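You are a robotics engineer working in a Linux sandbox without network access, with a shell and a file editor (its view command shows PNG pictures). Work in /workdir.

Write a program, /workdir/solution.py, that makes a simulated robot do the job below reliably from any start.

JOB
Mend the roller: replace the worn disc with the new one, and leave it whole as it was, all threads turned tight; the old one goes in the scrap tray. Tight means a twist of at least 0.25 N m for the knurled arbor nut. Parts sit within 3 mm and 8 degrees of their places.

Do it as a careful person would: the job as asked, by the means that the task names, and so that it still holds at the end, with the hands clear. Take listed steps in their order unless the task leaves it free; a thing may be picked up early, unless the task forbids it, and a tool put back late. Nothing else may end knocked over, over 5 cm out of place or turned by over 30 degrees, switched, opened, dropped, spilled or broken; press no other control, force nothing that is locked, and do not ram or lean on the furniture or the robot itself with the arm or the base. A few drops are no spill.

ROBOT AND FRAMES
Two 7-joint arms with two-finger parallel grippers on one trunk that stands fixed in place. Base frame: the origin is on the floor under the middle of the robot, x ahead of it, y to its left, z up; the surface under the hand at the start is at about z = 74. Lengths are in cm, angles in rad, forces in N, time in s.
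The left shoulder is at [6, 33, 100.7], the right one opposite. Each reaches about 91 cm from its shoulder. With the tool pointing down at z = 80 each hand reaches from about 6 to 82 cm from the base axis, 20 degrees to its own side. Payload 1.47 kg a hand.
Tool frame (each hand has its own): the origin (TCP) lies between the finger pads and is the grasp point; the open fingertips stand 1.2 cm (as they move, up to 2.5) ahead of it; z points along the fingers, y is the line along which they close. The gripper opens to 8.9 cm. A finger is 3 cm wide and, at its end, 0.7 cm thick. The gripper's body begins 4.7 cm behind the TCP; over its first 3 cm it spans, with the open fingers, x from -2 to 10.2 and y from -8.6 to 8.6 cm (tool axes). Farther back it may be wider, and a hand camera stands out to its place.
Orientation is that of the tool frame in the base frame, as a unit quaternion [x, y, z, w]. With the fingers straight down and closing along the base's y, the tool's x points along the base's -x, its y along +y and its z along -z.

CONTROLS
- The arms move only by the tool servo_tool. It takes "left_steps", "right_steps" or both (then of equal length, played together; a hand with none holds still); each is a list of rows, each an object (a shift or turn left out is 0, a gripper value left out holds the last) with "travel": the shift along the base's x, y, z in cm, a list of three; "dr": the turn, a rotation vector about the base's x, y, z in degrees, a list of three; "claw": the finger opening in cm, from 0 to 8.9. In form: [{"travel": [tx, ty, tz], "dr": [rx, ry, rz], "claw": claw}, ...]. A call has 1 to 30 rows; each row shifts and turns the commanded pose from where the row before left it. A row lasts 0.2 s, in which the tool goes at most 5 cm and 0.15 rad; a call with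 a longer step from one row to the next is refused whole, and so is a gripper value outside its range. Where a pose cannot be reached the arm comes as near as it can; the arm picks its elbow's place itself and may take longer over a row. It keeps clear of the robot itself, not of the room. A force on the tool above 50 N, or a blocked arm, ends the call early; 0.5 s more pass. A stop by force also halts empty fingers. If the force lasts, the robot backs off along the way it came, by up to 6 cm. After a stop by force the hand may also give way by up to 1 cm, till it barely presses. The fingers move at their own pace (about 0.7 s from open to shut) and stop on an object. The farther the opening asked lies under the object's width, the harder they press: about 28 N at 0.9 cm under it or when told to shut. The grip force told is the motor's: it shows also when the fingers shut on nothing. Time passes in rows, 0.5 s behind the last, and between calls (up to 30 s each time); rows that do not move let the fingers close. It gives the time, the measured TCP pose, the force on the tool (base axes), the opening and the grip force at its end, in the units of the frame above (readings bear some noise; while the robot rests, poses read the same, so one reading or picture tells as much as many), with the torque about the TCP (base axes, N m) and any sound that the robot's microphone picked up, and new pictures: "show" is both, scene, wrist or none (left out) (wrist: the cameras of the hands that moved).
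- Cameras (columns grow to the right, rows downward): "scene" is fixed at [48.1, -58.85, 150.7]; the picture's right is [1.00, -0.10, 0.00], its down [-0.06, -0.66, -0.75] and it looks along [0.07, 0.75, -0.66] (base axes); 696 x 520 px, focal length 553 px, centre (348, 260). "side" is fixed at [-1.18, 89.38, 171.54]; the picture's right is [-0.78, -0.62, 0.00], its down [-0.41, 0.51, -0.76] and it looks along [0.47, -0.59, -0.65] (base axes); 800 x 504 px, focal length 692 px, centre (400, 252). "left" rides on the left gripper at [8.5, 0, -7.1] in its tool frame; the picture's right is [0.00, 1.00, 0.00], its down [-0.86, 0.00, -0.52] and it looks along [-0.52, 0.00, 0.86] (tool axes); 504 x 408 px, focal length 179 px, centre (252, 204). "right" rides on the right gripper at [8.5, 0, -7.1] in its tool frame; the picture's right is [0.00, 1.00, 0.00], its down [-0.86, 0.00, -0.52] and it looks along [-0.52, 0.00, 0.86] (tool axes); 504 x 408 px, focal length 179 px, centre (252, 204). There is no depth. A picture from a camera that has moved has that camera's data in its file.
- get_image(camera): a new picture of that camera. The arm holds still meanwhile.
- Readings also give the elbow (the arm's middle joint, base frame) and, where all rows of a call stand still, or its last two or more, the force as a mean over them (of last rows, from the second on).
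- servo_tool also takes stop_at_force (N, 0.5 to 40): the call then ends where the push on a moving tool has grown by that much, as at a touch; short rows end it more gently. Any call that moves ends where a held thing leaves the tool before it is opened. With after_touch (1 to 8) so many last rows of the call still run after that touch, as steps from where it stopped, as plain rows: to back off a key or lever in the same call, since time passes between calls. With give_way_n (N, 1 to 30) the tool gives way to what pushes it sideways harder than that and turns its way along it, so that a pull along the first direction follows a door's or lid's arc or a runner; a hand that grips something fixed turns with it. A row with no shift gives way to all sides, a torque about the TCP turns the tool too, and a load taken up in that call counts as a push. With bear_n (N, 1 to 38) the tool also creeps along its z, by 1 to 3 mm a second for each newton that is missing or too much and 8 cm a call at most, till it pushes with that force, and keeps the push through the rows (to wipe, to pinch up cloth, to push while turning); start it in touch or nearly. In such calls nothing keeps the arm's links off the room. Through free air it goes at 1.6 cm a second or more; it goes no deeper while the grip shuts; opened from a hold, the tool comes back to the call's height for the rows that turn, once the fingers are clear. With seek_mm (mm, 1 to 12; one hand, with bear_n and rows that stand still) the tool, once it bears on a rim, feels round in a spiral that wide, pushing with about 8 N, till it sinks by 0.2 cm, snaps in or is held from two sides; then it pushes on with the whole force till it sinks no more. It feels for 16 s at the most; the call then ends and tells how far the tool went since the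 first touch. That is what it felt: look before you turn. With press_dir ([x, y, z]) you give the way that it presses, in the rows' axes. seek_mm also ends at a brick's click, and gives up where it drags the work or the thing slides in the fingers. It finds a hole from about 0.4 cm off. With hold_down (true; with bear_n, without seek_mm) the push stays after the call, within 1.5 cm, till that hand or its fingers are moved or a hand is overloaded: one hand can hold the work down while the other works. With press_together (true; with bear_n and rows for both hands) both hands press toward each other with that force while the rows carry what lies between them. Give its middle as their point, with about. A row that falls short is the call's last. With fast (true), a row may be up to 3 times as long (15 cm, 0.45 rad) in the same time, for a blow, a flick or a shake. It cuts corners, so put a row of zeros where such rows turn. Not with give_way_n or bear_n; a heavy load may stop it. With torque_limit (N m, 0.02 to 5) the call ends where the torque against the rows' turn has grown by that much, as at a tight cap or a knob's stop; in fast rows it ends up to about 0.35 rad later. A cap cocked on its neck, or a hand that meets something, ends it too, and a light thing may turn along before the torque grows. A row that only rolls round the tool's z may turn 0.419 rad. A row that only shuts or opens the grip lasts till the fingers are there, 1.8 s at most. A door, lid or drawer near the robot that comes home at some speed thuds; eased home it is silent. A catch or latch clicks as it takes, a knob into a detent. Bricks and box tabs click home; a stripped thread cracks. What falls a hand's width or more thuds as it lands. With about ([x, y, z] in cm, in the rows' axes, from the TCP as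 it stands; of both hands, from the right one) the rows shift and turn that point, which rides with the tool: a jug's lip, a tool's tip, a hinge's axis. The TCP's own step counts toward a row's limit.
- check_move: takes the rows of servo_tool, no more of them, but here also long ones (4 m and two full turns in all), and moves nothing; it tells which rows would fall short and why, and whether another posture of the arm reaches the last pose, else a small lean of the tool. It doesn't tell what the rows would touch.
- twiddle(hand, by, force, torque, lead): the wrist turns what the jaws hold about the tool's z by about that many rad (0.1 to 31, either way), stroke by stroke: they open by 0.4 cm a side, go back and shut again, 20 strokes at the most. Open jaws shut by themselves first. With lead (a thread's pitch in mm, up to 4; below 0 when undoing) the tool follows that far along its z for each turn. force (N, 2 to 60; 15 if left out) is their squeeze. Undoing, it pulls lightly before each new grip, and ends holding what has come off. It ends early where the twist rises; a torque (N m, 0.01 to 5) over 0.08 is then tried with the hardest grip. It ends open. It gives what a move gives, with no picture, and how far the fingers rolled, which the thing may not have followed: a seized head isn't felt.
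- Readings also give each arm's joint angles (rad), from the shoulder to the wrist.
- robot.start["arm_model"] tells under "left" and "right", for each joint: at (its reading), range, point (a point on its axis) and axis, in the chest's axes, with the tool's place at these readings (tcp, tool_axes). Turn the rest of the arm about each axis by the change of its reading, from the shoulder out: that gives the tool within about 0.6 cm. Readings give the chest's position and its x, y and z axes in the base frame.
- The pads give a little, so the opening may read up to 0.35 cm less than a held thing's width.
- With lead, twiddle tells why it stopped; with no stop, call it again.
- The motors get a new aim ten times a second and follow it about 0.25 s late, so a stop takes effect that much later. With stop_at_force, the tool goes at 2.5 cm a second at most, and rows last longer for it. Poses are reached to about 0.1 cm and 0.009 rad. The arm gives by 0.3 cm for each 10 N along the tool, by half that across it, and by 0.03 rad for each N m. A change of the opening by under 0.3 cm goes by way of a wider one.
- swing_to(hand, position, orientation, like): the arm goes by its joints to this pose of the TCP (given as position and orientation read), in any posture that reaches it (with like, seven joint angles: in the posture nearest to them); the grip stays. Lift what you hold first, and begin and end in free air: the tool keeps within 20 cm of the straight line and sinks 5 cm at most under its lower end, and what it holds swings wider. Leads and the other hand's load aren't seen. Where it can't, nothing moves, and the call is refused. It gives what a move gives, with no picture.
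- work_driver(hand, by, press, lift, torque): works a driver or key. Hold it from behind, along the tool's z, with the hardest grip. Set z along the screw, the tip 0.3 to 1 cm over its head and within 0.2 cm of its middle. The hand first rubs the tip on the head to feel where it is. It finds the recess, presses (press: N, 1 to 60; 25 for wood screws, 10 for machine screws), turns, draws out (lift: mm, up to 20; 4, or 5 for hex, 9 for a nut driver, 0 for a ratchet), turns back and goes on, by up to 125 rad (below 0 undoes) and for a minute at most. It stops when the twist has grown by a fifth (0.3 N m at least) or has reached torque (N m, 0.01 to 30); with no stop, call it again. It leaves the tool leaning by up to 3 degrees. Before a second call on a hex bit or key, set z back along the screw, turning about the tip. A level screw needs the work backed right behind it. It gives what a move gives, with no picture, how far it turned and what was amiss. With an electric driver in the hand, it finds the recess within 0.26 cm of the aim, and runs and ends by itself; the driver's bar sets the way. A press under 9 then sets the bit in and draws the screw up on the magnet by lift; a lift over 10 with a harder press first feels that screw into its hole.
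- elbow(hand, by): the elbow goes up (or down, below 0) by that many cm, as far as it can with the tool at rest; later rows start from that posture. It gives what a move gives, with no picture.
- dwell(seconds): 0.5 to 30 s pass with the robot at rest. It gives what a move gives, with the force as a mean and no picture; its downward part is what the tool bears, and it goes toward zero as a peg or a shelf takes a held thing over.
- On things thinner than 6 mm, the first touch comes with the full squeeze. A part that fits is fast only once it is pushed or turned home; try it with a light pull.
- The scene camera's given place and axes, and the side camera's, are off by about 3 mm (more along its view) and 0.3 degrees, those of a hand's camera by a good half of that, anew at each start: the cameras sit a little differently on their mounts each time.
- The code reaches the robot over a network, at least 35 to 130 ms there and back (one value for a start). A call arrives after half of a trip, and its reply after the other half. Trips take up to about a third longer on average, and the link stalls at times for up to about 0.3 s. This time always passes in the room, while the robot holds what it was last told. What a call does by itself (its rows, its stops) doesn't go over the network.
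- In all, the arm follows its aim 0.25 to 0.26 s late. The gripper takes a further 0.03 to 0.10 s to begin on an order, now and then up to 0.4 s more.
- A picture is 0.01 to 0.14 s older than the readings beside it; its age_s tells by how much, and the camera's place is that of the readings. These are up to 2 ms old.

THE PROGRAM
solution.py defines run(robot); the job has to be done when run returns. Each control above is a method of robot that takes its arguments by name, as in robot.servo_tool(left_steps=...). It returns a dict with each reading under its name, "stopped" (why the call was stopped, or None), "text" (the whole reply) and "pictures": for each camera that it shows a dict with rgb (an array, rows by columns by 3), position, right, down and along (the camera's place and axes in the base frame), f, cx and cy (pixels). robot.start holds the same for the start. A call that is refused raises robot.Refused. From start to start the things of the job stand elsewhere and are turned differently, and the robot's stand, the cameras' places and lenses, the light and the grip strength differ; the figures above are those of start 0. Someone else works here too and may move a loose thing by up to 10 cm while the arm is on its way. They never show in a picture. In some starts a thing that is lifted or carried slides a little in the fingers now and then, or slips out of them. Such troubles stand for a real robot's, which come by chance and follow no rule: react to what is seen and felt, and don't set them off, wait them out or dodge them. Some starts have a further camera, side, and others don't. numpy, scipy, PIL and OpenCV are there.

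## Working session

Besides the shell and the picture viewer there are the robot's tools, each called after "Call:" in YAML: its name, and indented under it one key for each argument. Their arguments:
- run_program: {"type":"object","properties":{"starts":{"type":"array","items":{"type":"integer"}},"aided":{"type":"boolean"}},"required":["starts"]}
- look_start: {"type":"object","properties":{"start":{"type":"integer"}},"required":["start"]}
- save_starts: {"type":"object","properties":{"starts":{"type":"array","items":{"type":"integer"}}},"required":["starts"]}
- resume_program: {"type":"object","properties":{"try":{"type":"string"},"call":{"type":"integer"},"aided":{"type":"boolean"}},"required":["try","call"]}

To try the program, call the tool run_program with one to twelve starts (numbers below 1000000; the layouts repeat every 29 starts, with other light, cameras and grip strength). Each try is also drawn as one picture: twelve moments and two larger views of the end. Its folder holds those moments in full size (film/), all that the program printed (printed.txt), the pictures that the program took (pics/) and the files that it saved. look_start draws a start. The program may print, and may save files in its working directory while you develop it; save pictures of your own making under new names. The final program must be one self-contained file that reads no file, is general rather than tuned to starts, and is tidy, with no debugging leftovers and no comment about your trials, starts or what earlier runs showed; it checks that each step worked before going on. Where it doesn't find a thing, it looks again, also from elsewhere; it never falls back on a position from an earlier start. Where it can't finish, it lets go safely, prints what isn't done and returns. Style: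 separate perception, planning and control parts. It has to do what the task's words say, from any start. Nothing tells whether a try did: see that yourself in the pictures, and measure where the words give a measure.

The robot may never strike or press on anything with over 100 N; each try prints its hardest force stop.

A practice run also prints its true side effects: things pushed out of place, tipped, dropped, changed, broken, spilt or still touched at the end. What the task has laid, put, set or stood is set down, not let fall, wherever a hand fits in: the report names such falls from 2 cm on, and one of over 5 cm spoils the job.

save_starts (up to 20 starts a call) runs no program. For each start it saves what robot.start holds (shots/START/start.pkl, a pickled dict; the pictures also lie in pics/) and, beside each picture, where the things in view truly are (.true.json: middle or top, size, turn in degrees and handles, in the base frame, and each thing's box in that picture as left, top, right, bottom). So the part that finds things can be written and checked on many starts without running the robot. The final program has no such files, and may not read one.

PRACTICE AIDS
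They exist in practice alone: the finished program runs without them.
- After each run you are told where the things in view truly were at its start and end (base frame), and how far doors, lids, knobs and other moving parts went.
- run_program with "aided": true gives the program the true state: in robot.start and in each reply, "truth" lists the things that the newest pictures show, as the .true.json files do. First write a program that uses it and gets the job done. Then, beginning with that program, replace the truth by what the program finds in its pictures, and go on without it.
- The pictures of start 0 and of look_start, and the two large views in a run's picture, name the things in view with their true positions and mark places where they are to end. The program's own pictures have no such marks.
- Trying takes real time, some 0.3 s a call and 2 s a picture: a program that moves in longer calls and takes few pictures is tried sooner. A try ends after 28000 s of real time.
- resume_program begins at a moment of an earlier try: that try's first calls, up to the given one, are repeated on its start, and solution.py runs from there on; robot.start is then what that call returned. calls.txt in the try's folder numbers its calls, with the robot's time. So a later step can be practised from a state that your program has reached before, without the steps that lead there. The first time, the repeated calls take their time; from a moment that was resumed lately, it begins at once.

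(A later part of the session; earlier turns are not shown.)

```bash
cd /workdir; cat src/b_perception.py
```

```text
# ------------------------------------------------------------------------------ perception

class View:
    """A picture with its camera; `tool` and `gap` tell where the fingers hide things."""

    def __init__(self, picture, mount=np.zeros(6), balance=np.ones(3), tool=None, gap=0.0):
        self.picture, self.balance, self.tool, self.gap = picture, balance, tool, gap
        axes = np.column_stack([picture["right"], picture["down"], picture["along"]])
        self.origin = np.asarray(picture["position"]) + axes @ mount[:3]
        self.axes = axes @ spin(mount[3:])
        self.f = picture["f"]
        self.centre = np.array([picture["cx"], picture["cy"]]) - 0.5

    def remounted(self, mount):
        return View(self.picture, mount, self.balance, self.tool, self.gap)

    @cached_property
    def image(self):
        return cv2.GaussianBlur(np.asarray(self.picture["rgb"], np.float32), (0, 0), 0.5)

    @cached_property
    def colours(self):
        """Brightness, log(red / green) and log(blue / green), all as against the bench."""
        rgb = (cv2.GaussianBlur(self.image, (0, 0), 0.8) + 8) / self.balance
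        red, green, blue = np.moveaxis(np.log(rgb), 2, 0)
        return np.dstack([rgb.mean(axis=2), red - green, blue - green]).astype(np.float32)

    @cached_property
    def edges(self):
        return edge_field(self.image)

    def project(self, points):
        local = (points - self.origin) @ self.axes
        return self.centre + self.f * local[..., :2] / np.maximum(local[..., 2:], 1e-3)

    def sees(self, points):
        """Whether the points lie in the picture and are not behind the hand."""
        pixels = self.project(points)
        rows, columns = self.image.shape[:2]
        seen = np.all((pixels > 2) & (pixels < [columns - 3, rows - 3]), axis=-1)
        if self.tool is None:
            return seen
        to_tool = self.tool.inverse()
        eye = to_tool.apply(self.origin)
        rays = to_tool.apply(points) - eye
        seen &= pixels[..., 1] < 0.8 * rows
        for x in (1.6, 0.8, 0.0, -0.8, -1.6):
            share = (x - eye[0]) / np.minimum(rays[..., 0], -1e-6)
            side, ahead = np.abs(eye[1] + share * rays[..., 1]) - self.gap / 2, eye[2] + share * rays[..., 2]
            width = np.interp(ahead, [-5.0, -2.0, 0.0, 2.5], [6.0, 3.5, 1.6, 1.0])
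            seen &= ~((share < 1) & (ahead < finger_reach(self.gap) + 0.1) & (side > -0.08) & (side < width))
        return seen

    def colour_at(self, points):
        return sample(self.colours, self.project(points))


def sample(image, pixels):
    grid = pixels.reshape(len(pixels), -1, 2).astype(np.float32)
    values = cv2.remap(image, grid, None, cv2.INTER_LINEAR, borderMode=cv2.BORDER_REPLICATE)
    return values.reshape(pixels.shape[:-1] + image.shape[2:])


def edge_field(image):
    """Each pixel's edge direction as a doubled angle, of length 1 for a clear edge and 0 for none."""
    scale = 1 / np.sqrt(cv2.GaussianBlur(image.mean(axis=2), (0, 0), 1.5) + 10)[..., None]
    dx, dy = (cv2.Scharr(image, cv2.CV_32F, *order) / 32 * scale for order in ((1, 0), (0, 1)))
    xx, yy, xy = (cv2.GaussianBlur((a * b).sum(axis=2), (0, 0), 0.6) for a, b in ((dx, dx), (dy, dy), (dx, dy)))
    return np.dstack([xx - yy, 2 * xy]) / (xx + yy + 0.4)[..., None]


def doubled(normals):
    x, y = normals[..., 0], normals[..., 1]
    return np.stack([x * x - y * y, 2 * x * y], axis=-1)


def is_red(colour):
    return (colour[..., 1] > 0.55) & (colour[..., 2] > -0.45)


def is_blue(colour):
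    return colour[..., 2] - colour[..., 1] > 0.5


def is_brass(colour):
    warmth = colour[..., 1] - colour[..., 2]
    return (warmth > 0.33) & (colour[..., 2] < -0.2) & (colour[..., 1] < 0.5)


def is_bench(colour):
    return (np.abs(colour[..., 1:]).max(axis=-1) < 0.14) & (colour[..., 0] > 0.6) & (colour[..., 0] < 1.6)


class BenchMap:
    """A grid on the bench, on which the colours of several views are laid together."""
    CELL = 0.5

    def __init__(self, z):
        self.z = z
        self.corner = np.array([15.0, -75.0])
        cells = np.stack(np.meshgrid(np.arange(170), np.arange(300), indexing="ij"), axis=-1)
        self.xy = self.corner + cells * self.CELL

    def points(self, height):
        return np.dstack([self.xy, np.full(self.xy.shape[:2], self.z + height)])

    def marks(self, view, test, height):
        points = self.points(height)
        return test(view.colour_at(points)) & view.sees(points)

    def footprint(self, views, test, heights):
        """Votes for a prism of this colour: for it where all its heights match, against where bench shows."""
        votes = np.zeros(self.xy.shape[:2], np.float32)
        for view in views:
            votes += np.all([self.marks(view, test, height) for height in heights], axis=0)
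            votes -= np.any([self.marks(view, is_bench, height) for height in heights], axis=0)
        return votes

    def mean_over(self, votes, shape, reach):
        """The mean of the votes over a shape laid round each cell."""
        steps = np.arange(-reach, reach + 0.1, self.CELL)
        kernel = shape(*np.meshgrid(steps, steps, indexing="ij")).astype(np.float32)
        return cv2.filter2D(votes, -1, kernel / kernel.sum())

    def ring_mean(self, votes, inner, outer):
        return self.mean_over(votes, lambda x, y: (np.hypot(x, y) >= inner) & (np.hypot(x, y) <= outer), np.ceil(outer))

    def best(self, score):
        index = np.unravel_index(np.argmax(score), score.shape)
        return self.xy[index], score[index]

    def value(self, grid, xy):
        cells = np.moveaxis((xy - self.corner) / self.CELL, -1, 0)
        return ndimage.map_coordinates(grid, cells, order=1, mode="nearest")


def bench_colour(picture):
    """The bench's colour in a picture of the whole work place."""
    view = View(picture)
    points = BenchMap(BENCH_Z).points(0.0)[40:120:2, 70:230:2]
    rgb = sample(view.image, view.project(points))[view.sees(points)]
    grey = rgb[(np.ptp(rgb, axis=1) < 0.3 * rgb.max(axis=1)) & (rgb.mean(axis=1) > 40) & (rgb.mean(axis=1) < 150)]
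    return (np.median(grey, axis=0) if len(grey) > 20 else np.full(3, 80.0)) + 8


def find_roller(grid, views):
    """The place of the brass stack that stands on a blue plate, or None."""
    stack = grid.ring_mean(grid.footprint(views, is_brass, (5.5, 8.5, 14.0)), 0.0, 4.0)
    blue = sum(grid.marks(view, is_blue, 1.0).astype(np.float32) for view in views)
    plate = grid.ring_mean(blue, 4.0, 6.0)
    xy, score = grid.best(np.minimum(stack, 2 * plate) + 0.3 * (stack + plate))
    return xy if score > 0.6 else None


def find_spare(grid, views, roller):
    """The place of the brass disc that lies on the bench, or None."""
    votes = grid.footprint(views, is_brass, (1.0,))
    score = np.minimum(grid.ring_mean(votes, 2.5, 4.5), -grid.ring_mean(votes, 5.5, 7.0))
    xy, score = grid.best(np.where(length(grid.xy - roller) > 10, score, -9))
    return xy if score > 0.45 else None


def find_tray(grid, views):
    """The pose of the red square tray's floor, or None."""
    votes = grid.footprint(views, is_red, (0.3, TRAY_HEIGHT - 0.3))
    found = []
    for turn in np.arange(0, np.pi / 2, 0.07):
        def size(x, y, c=np.cos(turn), s=np.sin(turn)):
            return 2 * np.maximum(np.abs(c * x + s * y), np.abs(c * y - s * x))
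        inside = grid.mean_over(votes, lambda x, y: size(x, y) <= TRAY_SIDE, 14)
        around = grid.mean_over(votes, lambda x, y: np.abs(size(x, y) - TRAY_SIDE - 1.5) < 1.5, 14)
        found.append(grid.best(np.where(inside > 0.25, inside - 0.4 * around, -9)) + (turn,))
    xy, score, turn = max(found, key=lambda entry: entry[1])
    return Pose.level([*xy, grid.z + TRAY_FLOOR], turn) if score > 0.3 else None


def open_bench(grid, views, things):
    """For each cell, the distance to the bench's edge or to what stands on it, but for the given (xy, radius)."""
    clear = np.any([grid.marks(view, is_bench, 0.0) for view in views if view.tool is not None], axis=0)
    clear |= sum(grid.marks(view, is_bench, 0.0).astype(int) for view in views) >= 2
    for xy, radius in things:
        clear |= length(grid.xy - xy) < radius
    clear = ndimage.binary_opening(clear, iterations=3)
    clear = ~ndimage.binary_opening(~clear, iterations=2)
    return ndimage.distance_transform_edt(np.pad(clear, 1))[1:-1, 1:-1] * grid.CELL


def rim_outline(radius, z):
    points = circle(radius, 48, z)
    return points, circle(1.0, 48)


def bore_outline(kind, z):
    """Points on the bore's edge, and the directions that lead from the part's face over that edge."""
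    if not kind.hexagonal:
        return circle(STUD_RADIUS + CHAMFER, 24, z), -circle(1.0, 24)
    normals = np.repeat(circle(1.0, 6) @ spin(SIXTH / 2 * UP).T, 6, axis=0)
    along = np.tile(np.linspace(-0.38, 0.38, 6), 6)[:, None] * np.cross(UP, normals)
    return BORE_APOTHEM * normals + along + z * UP, -normals


RIM, BORE, LOWER = range(3)


def visible_outline(view, kind, pose, arbor=None):
    """The part's edges that the camera can see: points, their directions outward and their groups."""
    pieces = [(RIM, rim_outline(kind.radius - CHAMFER, 0.0)), (BORE, bore_outline(kind, 0.0))]
    if kind.wall < kind.height:
        pieces.append((LOWER, rim_outline(2.6, -kind.wall)))
    else:
        pieces.append((LOWER, rim_outline(kind.radius, CHAMFER - kind.wall)))
    points = np.vstack([piece[0] for _, piece in pieces])
    outward = np.vstack([piece[1] for _, piece in pieces])
    groups = np.concatenate([np.full(len(piece[0]), group) for group, piece in pieces])
    rays = pose.inverse().apply(view.origin) - points
    seen = view.sees(pose.apply(points))
    for share in (0.3, 0.65, 1.0):
        passing = points - share * rays * points[:, 2:] / rays[:, 2:]
        seen &= (groups != LOWER) | (length(passing[:, :2]) > kind.radius + 0.15 * share)
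    points, outward = pose.apply(points), outward @ pose.R.T
    if arbor is not None:
        seen &= ~behind_arbor(view, points, arbor)
    return points[seen], outward[seen], groups[seen]


def behind_arbor(view, points, arbor):
    hidden = np.zeros(len(points), bool)
    rays = view.origin - points
    for z in arbor[2] - np.arange(0.0, 10.0, 0.3):
        passing = points + rays * ((z - points[:, 2]) / rays[:, 2])[:, None]
        radius = STUD_RADIUS + 0.15 if z > arbor[2] - STUD_LENGTH else BORE_APOTHEM + 0.2
        hidden |= (z > points[:, 2] + 0.2) & (length(passing[:, :2] - arbor[:2]) < radius)
    return hidden


def image_normals(view, points, outward, axis):
    pixels = view.project(points)
    along = view.project(points + 0.01 * np.cross(axis, outward)) - pixels
    normals = np.column_stack([along[:, 1], -along[:, 0]]) / length(along)[:, None]
    sign = np.sign(np.sum(normals * (view.project(points + 0.01 * outward) - pixels), axis=1))
    return pixels, normals * sign[:, None]


def nearest_edges(view, pixels, normals, reach):
    """The offset along each normal to the best edge within reach (in pixels), and its weight."""
    step = 0.25
    offsets = np.arange(-reach - 3 * step, reach + 3.5 * step, step)
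    line = pixels[:, None] + offsets[None, :, None] * normals[:, None]
    across = (normals[:, ::-1] * [1, -1])[:, None]
    profile = sum(sample(view.image, line + shift * across) for shift in (-1.0, 0.0, 1.0)) / 3
    slope = ndimage.gaussian_filter1d(profile, 0.45 / step, axis=1, order=1, mode="nearest") / step
    contrast = length(slope) / np.sqrt(profile.mean(axis=(1, 2)) + 10)[:, None]
    before, middle, after = contrast[:, 2:-4], contrast[:, 3:-3], contrast[:, 4:-2]
    clarity = middle ** 2 / (middle ** 2 + 0.6)
    merit = (middle >= before) * (middle > after) * np.sqrt(middle) * np.exp(-(offsets[3:-3] / reach) ** 2)
    best = np.arange(len(pixels)), merit.argmax(axis=1)
    bend = np.minimum(before[best] - 2 * middle[best] + after[best], -1e-9)
    refined = offsets[3:-3][best[1]] + step * np.clip((before[best] - after[best]) / (2 * bend), -1, 1)
    return refined, clarity[best] * (merit[best] > 0)


@dataclass(frozen=True)
class Sighting:
    pose: Pose
    support: float      # near 1 if the picture shows all the edges, near 0 for chance


def fit_part(view, kind, start, height_sd, tilt_sd, arbor=None):
    """Moves the part's outline from `start` onto the picture's edges; the sd's hold it to the start's plane."""
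    pose, glare = start, 0.0
    firmness = 0.25 / np.array([3.0, 3.0, height_sd, tilt_sd, tilt_sd, 1.0, 0.15])
    for reach in (3.0, 2.5, 2.0, 1.5, 1.25, 1.25):
        points, outward, groups = visible_outline(view, kind, pose, arbor)
        if len(points) < 20:
            return Sighting(pose, 0.0)
        pixels, normals = image_normals(view, points, outward, pose.R[:, 2])
        offsets, weights = nearest_edges(view, pixels, normals, reach)
        weights *= np.array([1.0, 1.5, 0.4])[groups]
        slopes = np.column_stack([np.sum((view.project(points + 0.01 * axis) - pixels) * normals, axis=1) / 0.01
                                  for axis in np.eye(3)])
        jacobian = np.column_stack([slopes, np.cross(points - pose.p, slopes), groups != LOWER])
        drift = np.concatenate([pose.p - start.p, spin_vector(pose.R @ start.R.T), [0.0]])
        step = np.zeros(7)
        for _ in range(4):
            trust = 0.3 * weights / (1 + ((offsets - jacobian @ step) / (0.3 * reach)) ** 2)
            step = np.linalg.solve(jacobian.T @ (trust[:, None] * jacobian) + np.diag(firmness ** 2),
                                   jacobian.T @ (trust * offsets) - firmness ** 2 * drift)
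        pose = Pose(spin(step[3:6]) @ pose.R, pose.p + step[:3])
    return Sighting(pose, edge_support(view, kind, pose, arbor))


def edge_support(view, kind, pose, arbor):
    points, outward, groups = visible_outline(view, kind, pose, arbor)
    if len(points) < 20:
        return 0.0
    pixels, normals = image_normals(view, points, outward, pose.R[:, 2])
    match = np.sum(sample(view.edges, pixels) * doubled(normals), axis=1)
    rim, bore, lower = (match[groups == group].sum() / max(np.sum(groups == group), least)
                        for group, least in ((RIM, 28), (BORE, 14), (LOWER, 8)))
    return 0.3 * (rim + bore) + 0.25 * min(rim, bore) + 0.15 * lower


def has_colour(view, kind, pose):
    """Whether the part's face, and what lies round it, have the colours of its kind."""
    def colours(radius, z):
        points = pose.apply(circle(radius, 36, z))
        return view.colour_at(points)[view.sees(points)]

    def share(test, colour):
        return test(colour).mean() if len(colour) else 0.0

    face, brush = colours(kind.radius - 0.45, 0.0), colours(3.4, -1.1)
    blue, red = np.mean(face[:, 2] - face[:, 1] > 0.25), np.mean(face[:, 1] > 0.3)
    if kind is SPACER:
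        return blue > 0.4
    if kind is WORN:
        return red > 0.4 and share(is_red, brush) < 0.5
    if kind is DISC:
        return share(is_brass, brush) > 0.35 and max(blue, red) < 0.3
    return max(blue, red, share(is_brass, face)) < 0.3


def outline_peaks(view, kind, plane, reach, count):
    """Poses in the given plane, up to `reach` from its origin, where the rim and the bore may lie."""
    cell = np.clip(length(plane.p - view.origin) / view.f, 0.07, 0.14)
    half = int(kind.radius / cell) + 2
    steps = np.arange(-int(reach / cell) - half, int(reach / cell) + half + 1) * cell
    flat = np.dstack([*np.meshgrid(steps, steps), np.zeros((len(steps), len(steps)))])
    points = plane.apply(flat)
    field = edge_field(sample(view.image, view.project(points))) * view.sees(points)[..., None]

    def response(outline, outward):
        kernel = np.zeros((2 * half + 1, 2 * half + 1, 2), np.float32)
        columns, rows = (np.round(outline[:, :2] / cell).astype(int) + half).T
        np.add.at(kernel, (rows, columns), doubled(outward) / len(outline))
        return sum(cv2.filter2D(field[..., i], -1, kernel[..., i]) for i in range(2))

    turns = np.arange(6) * SIXTH / 6 if kind.hexagonal else np.zeros(1)
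    outline, outward = bore_outline(kind, 0.0)
    bores = np.array([response(outline @ spin(turn * UP).T, outward @ spin(turn * UP).T) for turn in turns])
    score = response(*rim_outline(kind.radius - CHAMFER, 0.0)) + bores.max(axis=0)
    score = np.where(length(flat) <= reach, cv2.GaussianBlur(score, (0, 0), 0.7), 0.0)
    peaks = np.argwhere((score == ndimage.maximum_filter(score, int(0.5 / cell) | 1)) & (score > 0.3))
    peaks = sorted(map(tuple, peaks), key=lambda peak: -score[peak])[:count]
    return [plane @ Pose.level(flat[peak], turns[bores[:, peak[0], peak[1]].argmax()]) for peak in peaks]


def find_part(view, kind, plane, reach, height_sd=0.03, tilt_sd=0.005, arbor=None, allowed=lambda pose: True):
    """The best sighting of such a part with its top face about in the given plane, or None."""
    starts = outline_peaks(view, kind, plane, reach, 4 if reach < 4 else 12)
    found = [fit_part(view, kind, start, height_sd, tilt_sd, arbor) for start in starts if allowed(start)]
    found = [seen for seen in found if seen.support > 0.42 and has_colour(view, kind, seen.pose)]
    return max(found, key=lambda seen: seen.support, default=None)


def calibrate(views, guess):
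    """How the hand's camera sits on its mount, and the top of the nut, from several views of that nut."""
    mount, top = np.zeros(6), np.array(guess, float)
    for reach in (3.5, 1.0, 0.5):
        sights = [(view, find_part(view.remounted(mount), NUT, Pose.level(top), reach, height_sd=0.5)) for view in views]
        sights = [(view, view.remounted(mount).project(seen.pose.p)) for view, seen in sights if seen]
        if len(sights) < 5:
            return None

        def misfit(values):
            errors = [view.remounted(values[:6]).project(values[6:]) - pixel for view, pixel in sights]
            return np.concatenate([*errors, 0.15 * values[:6] / [0.25, 0.25, 0.25, 0.004, 0.004, 0.004]])

        values = optimize.least_squares(misfit, np.concatenate([mount, top]), loss="soft_l1", f_scale=0.3).x
        mount, top = values[:6], values[6:]
    return (mount, top) if np.median(np.abs(misfit(values)[:-6])) < 0.5 else None
```

```bash
cd /workdir; for f in dev/xlib.py dev/mont.py dev/rect.py dev/kin.py dev/col.py dev/t_survey.py; do echo "=== $f"; cat $f; done; echo; cat solution.py; ls runs/*/ | head -250
```

```text
=== dev/xlib.py
import numpy as np, pickle
from scipy.spatial.transform import Rotation as Rot
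LOG=open('log.txt','a')
import builtins
def print(*a,**k):
    builtins.print(*a,file=LOG); LOG.flush()
def down(yaw=0,lean=0):
    return Rot.from_euler('z',yaw,degrees=True)*Rot.from_quat([0,1,0,0])*Rot.from_euler('y',lean,degrees=True)
class X:
    def __init__(s,robot,hand):
        s.r=robot; s.h=hand; s.last=robot.start; s.cp=s.pos(); s.cR=s.rot()
    def pos(s): return np.array(s.last[s.h+'_position'])
    def rot(s): return Rot.from_quat(s.last[s.h+'_orientation'])
    def rep(s,tag=''):
        l=s.last;h=s.h
        print(tag,'t',l['t'],'p',l[h+'_position'],'e',np.round((s.rot()*down().inv()).as_rotvec(degrees=True),2),'F',l[h+'_force'],'T',l[h+'_ft_torque'],'gap',l[h+'_finger_gap'],'gf',l[h+'_gripper_force'],'stop',(l['stopped'] or '')[:90],flush=True)
        ex=[x for x in l['text'].split('\n') if not x.startswith(('t:','left_','right_','chest','left joints allow','right joints allow','stopped in'))]
        if ex: print('     ',' | '.join(ex))
    def servo(s,rows,tag='',**k):
        s.last=s.r.servo_tool(**{s.h+'_steps':rows},**k); s.rep(tag)
        for r in rows:
            s.cp=s.cp+r.get('travel',[0,0,0]); s.cR=Rot.from_rotvec(r.get('dr',[0,0,0]),degrees=True)*s.cR
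        if s.last['stopped'] or 'out of reach' in s.last['text'] or 'bear_n' in k or 'give_way_n' in k: s.cp=s.pos(); s.cR=s.rot()
        return s.last
    def go(s,p=None,R=None,claw=None,step=3.,tag='go',**k):
        d=np.zeros(3) if p is None else np.array(p,float)-s.cp
        w=np.zeros(3) if R is None else (R*s.cR.inv()).as_rotvec()
        n=int(max(1,np.ceil(np.linalg.norm(d)/step),np.ceil(np.linalg.norm(w)/0.14)))
        row={'travel':list(map(float,d/n)),'dr':list(map(float,np.degrees(w)/n))}
        if claw is not None: row['claw']=claw
        while n>0:
            m=min(n,30); n-=m
            s.servo([row]*m,tag,**k)
        return s.last
    def claw(s,c,**k): return s.servo([{'claw':c}],'claw',**k)
    def call(s,name,**k):
        s.last=getattr(s.r,name)(**k); s.rep(name)
        if name!='dwell': s.cp=s.pos(); s.cR=s.rot()
        return s.last
    def pic(s,name,cam=None):
        cam=cam or s.h
        r=s.r.get_image(camera=cam)
        pickle.dump({k:v for k,v in r.items()}|{'pose':(s.pos(),s.rot().as_quat()),'gap':s.last[s.h+'_finger_gap']},open(name+'.pkl','wb'))
        s.truth=r.get('truth',[])
        return r
    def tr(s,name,near=None):
        o=[t for t in s.truth if t['name']==name]
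        if near is not None: o.sort(key=lambda t:np.linalg.norm(np.array(t['centre'])-near))
        if o: print('   truth',name,o[0]['centre'],o[0]['yaw'],o[0]['tilt']); return o[0]
def ext(g): return np.interp(g,[0,2,3,4,5,6,7,8.9],[2.44,2.56,2.51,2.43,2.33,2.15,1.9,1.25])
def things(r):
    return r['truth']
=== dev/mont.py
import sys,pickle,numpy as np,cv2
# usage: mont.py out scale cols [x0,y0,x1,y1] files...
out=sys.argv[1]; sc=float(sys.argv[2]); cols=int(sys.argv[3]); a=sys.argv[4:]
box=None
if ',' in a[0]: box=list(map(int,a[0].split(','))); a=a[1:]
ims=[]
for f in a:
    if f.endswith('.pkl'):
        d=pickle.load(open(f,'rb')); im=list(d['pictures'].values())[0]['rgb'][:,:,::-1].copy()
    else: im=cv2.imread(f)
    if box: im=im[box[1]:box[3],box[0]:box[2]]
    im=cv2.resize(im,None,fx=sc,fy=sc,interpolation=cv2.INTER_CUBIC if sc>=1 else cv2.INTER_AREA)
    cv2.putText(im,f.split('/')[-1][:-4],(3,14),0,0.5,(0,255,255),1)
    ims.append(im)
h=max(i.shape[0] for i in ims); w=max(i.shape[1] for i in ims)
rows=-(-len(ims)//cols)
W=np.zeros((h*rows,w*cols,3),np.uint8)
for k,i in enumerate(ims): W[h*(k//cols):h*(k//cols)+i.shape[0],w*(k%cols):w*(k%cols)+i.shape[1]]=i
cv2.imwrite(out,W)
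=== dev/rect.py
import sys,pickle,numpy as np,cv2
def load(f):
    d=pickle.load(open(f,'rb')); return list(d['pictures'].values())[0]
def proj(p,P):
    d=np.asarray(P,float)-p['position']; z=d@p['along']
    return np.stack([p['cx']+p['f']*(d@p['right'])/z,p['cy']+p['f']*(d@p['down'])/z],-1)
def rect(p,c,half,res,off=-0.5):
    g=np.arange(-half,half,res)+res/2
    Y,Xx=np.meshgrid(g,g)
    P=np.stack([c[0]+Xx,c[1]+Y,np.full_like(Xx,c[2])],-1)
    uv=(proj(p,P)+off).astype(np.float32)
    return cv2.remap(p['rgb'],uv[...,0],uv[...,1],cv2.INTER_CUBIC)
def grid(im,half,res):
    im=im[:,:,::-1].copy()
    for k in range(-int(half),int(half)+1):
        q=int(round((k+half)/res))
        for j in range(0,im.shape[0],6):
            if 0<=q<im.shape[0]: im[q,j]=(0,255,255) if k else (255,0,255); im[j,q]=(0,255,255) if k else (255,0,255)
    return im
if __name__=='__main__':
    half=float(sys.argv[1]); ims=[]
    for a in sys.argv[2:]:
        f,c=a.split(':'); c=list(map(float,c.split(',')))
        ims.append(grid(rect(load(f),c,half,half/240),half,half/240))
    while len(ims)>3 and len(ims)%3: ims.append(ims[0]*0)
    cv2.imwrite('/tmp/z.png',np.vstack([np.hstack(ims[i:i+3]) for i in range(0,len(ims),3)]))
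=== dev/kin.py
import pickle,numpy as np,json,glob
from scipy.spatial.transform import Rotation as Rot
def fk(m,q):
    R=np.eye(3); t=np.zeros(3); pts=[];ax=[]
    for a,p,q0,qi in zip(m['axis'],m['point'],m['at'],q):
        a=np.array(a)/np.linalg.norm(a);p=np.array(p)
        pts.append(R@p+t); ax.append(R@a)
        Ri=Rot.from_rotvec(a*(qi-q0)).as_matrix()
        t=t+R@(p-Ri@p); R=R@Ri
    return R@np.array(m['tcp'])+t,R@np.array(m['tool_axes']).T,np.array(pts),np.array(ax)
if __name__=='__main__':
    d=pickle.load(open('shots/0/start.pkl','rb'))
    for h in ('left','right'):
        p,R,pts,ax=fk(d['arm_model'][h],np.zeros(7)); print(np.round(pts,2),np.round(ax,2),p,np.round(R,2))
    def reach(z): return np.sqrt(64.88**2-(z+24.7-100.7)**2)+7.6
    print([ (z,round(reach(z),1)) for z in (77,80,84,90,94,96,98,100,105,110)])
    for s in range(29):
        th={}
        for f in glob.glob(f'shots/{s}/pics/*.true.json'):
            for t in json.load(open(f))['things']:
                n=t['name']
                if n=='disc' and t['centre'][2]<76: n='new'
                th[n]=np.array(t.get('centre',t.get('top')))[:2]
        D=lambda n:'%5.1f %5.1f'%tuple(np.linalg.norm(th[n]-[6,y]) for y in (33,-33))
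        print(s,'roller',D('worn disc'),' new',D('new'),' tray',D('scrap'),' leaflet',th.get('leaflet',th['worn disc'])-th['worn disc'])
=== dev/col.py
import sys; sys.path.insert(0,'dev')
from rect import *
import json,glob
def truth(s):
    th={}
    for f in glob.glob(f'shots/{s}/pics/*.true.json'):
        for t in json.load(open(f))['things']:
            n=t['name']
            if n=='disc' and t['centre'][2]<76: n='new'
            th[n]=t
    return th
if __name__=='__main__':
  S={}
  ims=[]
  for s in range(69):
    d=pickle.load(open(f'shots/{s}/start.pkl','rb')); th=truth(s)
    if len(d['pictures'])<4: print(s,list(d['pictures']))
    for c,p in d['pictures'].items():
        def col(P):
            uv=np.round(proj(p,P)-.5).astype(int); ok=(uv[:,0]>=0)&(uv[:,0]<p['rgb'].shape[1])&(uv[:,1]>=0)&(uv[:,1]<p['rgb'].shape[0])
            if ok.mean()<.5: return np.full(3,np.nan)
            return np.median(p['rgb'][uv[ok,1],uv[ok,0]],0)
        a=np.linspace(0,6.28,60); ring=lambda c,r,z:np.c_[c[0]+r*np.cos(a),c[1]+r*np.sin(a),0*a+z]
        r=th['worn disc']['centre']
        for k,P in dict(bench=np.r_[ring(r,14,74),ring(r,20,74)],brass=ring(th['new']['centre'],3.4,75.1),red=ring(th['scrap']['top'],4,74.4)).items():
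            v=col(P)+8; S.setdefault((c in('left','right'),k),[]).append([v[1]-8,np.log(v[0]/v[1]),np.log(v[2]/v[1])])
    if s>=29 and len(ims)<20: ims.append(d['pictures']['left' if th['worn disc']['centre'][1]>0 else 'right']['rgb'][60:330,60:444,::-1])
  for k,v in S.items(): print(k,np.round(np.nanpercentile(v,[0,5,25,50,75,95,100],axis=0).T,2).tolist())
  cv2.imwrite('/tmp/z.png',np.vstack([np.hstack(ims[i:i+5]) for i in range(0,20,5)]))
=== dev/t_survey.py
import sys,time; sys.path.insert(0,'dev')
exec(open('src/a_head.py').read()+open('src/b_perception.py').read())
from col import truth
import pickle
ims=[]
drop=sys.argv[1].split(',') if len(sys.argv)>1 else []
E=[]
for s in range(69):
    d=pickle.load(open(f'shots/{s}/start.pkl','rb')); th=truth(s); t0=time.time()
    views=[]
    for c,p in d['pictures'].items():
        if c in drop: continue
        tool=Pose(Rotation.from_quat(d[c+'_orientation']).as_matrix(),np.array(d[c+'_position'])) if c in('left','right') else None
        views.append(View(p,balance=bench_colour(p),tool=tool,gap=d.get(c+'_finger_gap',0)))
    g=BenchMap(74); r=find_roller(g,views); sp=find_spare(g,views,r) if r is not None else None; tr=find_tray(g,views)
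    e=lambda a,b: 99 if a is None else length(a[:2]-np.array(b[:2]))
    er=[e(r,th['worn disc']['centre']),e(sp,th['new']['centre']),e(tr and tr.p,th['scrap']['top']),99 if tr is None else abs(np.degrees(wrap(tr.turn-np.radians(th['scrap']['yaw']),np.pi/2)))]
    E.append(er)
    if max(er[:3])>1.2 or er[3]>6: print(s,np.round(er,1))
    if s<30 and max(er)<99:
        D=open_bench(g,views,[(r,10),(sp,7),(tr.p[:2],13)])
        im=cv2.applyColorMap(np.clip(D*15,0,255).astype(np.uint8),cv2.COLORMAP_VIRIDIS); im[D==0]=0
        for q in (r,sp,tr.p[:2]): cv2.circle(im,tuple(map(int,((q-g.corner)*2)[::-1])),6,(0,0,255))
        ims.append(im[::-1,::-1])
print(np.round(np.percentile(E,[50,90,100],axis=0),2),time.time()-t0)
while len(ims)<30: ims.append(ims[0]*0)
cv2.imwrite('/tmp/z.png',np.vstack([np.hstack(ims[i:i+6]) for i in range(0,30,6)]))

import sys; sys.path.insert(0,'/workdir/dev')
from xlib import *
from xlib import print
def run(robot):
    x=X(robot,'left')
    A=np.array([61.5,13,0]); Y=160
    def pick(name,xy,top,d,depth):
        x.go([*xy,x.cp[2]]); x.go([*xy,83],claw=d+1.2); x.pic(name+'_look'); t=x.tr(name,[*xy,75])
        xy=t['centre'][:2]; dy=(t['yaw']+90+30)%60-30
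        x.go([*xy,80],down(Y+dy)); x.pic(name+'_look2'); t=x.tr(name,[*xy,75]);  xy=t['centre'][:2]; dy=(t['yaw']+90+30)%60-30; x.go([*xy,80],down(Y+dy))
        x.go([*xy,top-depth+ext(d)],step=0.3,stop_at_force=4); x.claw(0); x.pic(name+'_grip'); x.tr(name,[*xy,75])
        x.go([*xy,98]); x.go(A+[0,0,98],down(Y)); x.pic(name+'_above'); x.tr(name,A+[0,0,95])
    pick('disc',(50.7,36.3),76.2,4,0.75)
    off=2.2-0.75+2.43
    for dx,dy,da in [(0,0,0),(0.1,0,0),(0,0.1,0),(0.2,0,0),(0,0.2,0),(0,0,3),(0,0,6),(0,0,10),(0,0,0)]:
        x.go(A+[dx,dy,91.8+off],down(Y+da),step=0.5)
        x.go(A+[dx,dy,89.3+off],step=0.1,stop_at_force=8,tag='ins %s %s %s'%(dx,dy,da)); x.pic('i%s_%s_%s'%(dx,dy,da)); x.tr('disc',A+[0,0,95])
        x.go(A+[dx,dy,91.8+off],step=0.5)
    x.go(A+[0,0,84.3+off],step=0.25,stop_at_force=10,tag='seat'); x.pic('seat'); x.tr('disc',A+[0,0,85.7])
    x.claw(5); x.go(A+[0,0,98])
    for name,xy,top,d,depth,seat in [('spacer',(52,24),75,4,0.8,86.8),('disc',(38,27),76.2,4,0.75,87.8),('roller flange',(45,17),75,5.4,0.8,90)]:
        pick(name,xy,top,d,depth); off=top-74-depth+ext(d)
        x.go(A+[0,0,seat-0.3+off],step=0.2,stop_at_force=10,tag='seat'); x.pic(name+'seat'); x.tr(name,A+[0,0,seat+1])
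        x.claw(d+1); x.go(A+[0,0,98])
    pick('knurled arbor nut',(45,8),76,4,1.6); off=2.83
    x.go(A+[0,0,91.5+off],step=0.1,stop_at_force=4,tag='nutseat'); x.pic('nutseat'); x.tr('knurled arbor nut')
    for k in range(4):
        r=x.call('twiddle',hand='left',by=31,force=20,torque=0.5,lead=1.75); x.pic('tw%d'%k); x.tr('knurled arbor nut')
        if r['stopped']: break
runs/004_start0/:
a0.pkl
a1.pkl
a2.pkl
a3.pkl
a4.pkl
a5.pkl
calls.txt
film.png
printed.txt
solution.py

runs/005_start0/:
b0.pkl
b1.pkl
b2.pkl
calls.txt
film.png
printed.txt
solution.py

runs/006_start0/:
bare0.pkl
bare1.pkl
bare2.pkl
calls.txt
disc_above.pkl
disc_grip.pkl
disc_lift.pkl
disc_pre.pkl
disc_table.pkl
film.png
flange_above.pkl
flange_grip.pkl
flange_lift.pkl
flange_pre.pkl
flange_table.pkl
log.txt
nut_table.pkl
over.pkl
over_scene.pkl
printed.txt
solution.py
spacer_above.pkl
spacer_grip.pkl
spacer_lift.pkl
spacer_pre.pkl
spacer_table.pkl
worn_above.pkl
worn_grip.pkl
worn_lift.pkl
worn_pre.pkl
worn_table.pkl

runs/007_start23/:
c0.pkl
c1.pkl
c2.pkl
calls.txt
film.png
log.txt
printed.txt
solution.py

runs/008_start0/:
bare0.pkl
bare1.pkl
calls.txt
disc_above.pkl
disc_grip.pkl
disc_lift.pkl
disc_table.pkl
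film.png
flange_above.pkl
flange_grip.pkl
flange_lift.pkl
flange_table.pkl
log.txt
n0.pkl
n1.pkl
n2.pkl
n3.pkl
n4.pkl
n5.pkl
n6.pkl
n7.pkl
n8.pkl
new_above.pkl
new_grip.pkl
nut_lift.pkl
nut_table.pkl
over.pkl
over_scene.pkl
printed.txt
solution.py
spacer_above.pkl
spacer_grip.pkl
spacer_lift.pkl
spacer_table.pkl
worn_above.pkl
worn_grip.pkl
worn_lift.pkl
worn_table.pkl

runs/009_start0/:
calls.txt
disc_above.pkl
disc_grip.pkl
disc_look.pkl
disc_look2.pkl
discseat.pkl
film.png
i.pkl
knurled arbor nut_above.pkl
knurled arbor nut_grip.pkl
knurled arbor nut_look.pkl
knurled arbor nut_look2.pkl
log.txt
nutseat.pkl
printed.txt
roller flange_above.pkl
roller flange_grip.pkl
roller flange_look.pkl
roller flange_look2.pkl
roller flangeseat.pkl
seat.pkl
solution.py
spacer_above.pkl
spacer_grip.pkl
spacer_look.pkl
spacer_look2.pkl
spacerseat.pkl

runs/010_start0/:
calls.txt
disc_above.pkl
disc_grip.pkl
disc_look.pkl
disc_look2.pkl
discseat.pkl
film.png
i0.1_0_0.pkl
i0.2_0_0.pkl
i0_0.1_0.pkl
i0_0.2_0.pkl
i0_0_0.pkl
i0_0_10.pkl
i0_0_3.pkl
i0_0_6.pkl
knurled arbor nut_above.pkl
knurled arbor nut_grip.pkl
knurled arbor nut_look.pkl
knurled arbor nut_look2.pkl
log.txt
nutseat.pkl
printed.txt
roller flange_above.pkl
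roller flange_grip.pkl
roller flange_look.pkl
roller flange_look2.pkl
roller flangeseat.pkl
seat.pkl
solution.py
spacer_above.pkl
spacer_grip.pkl
spacer_look.pkl
spacer_look2.pkl
spacerseat.pkl
tw0.pkl
tw1.pkl
tw2.pkl
```

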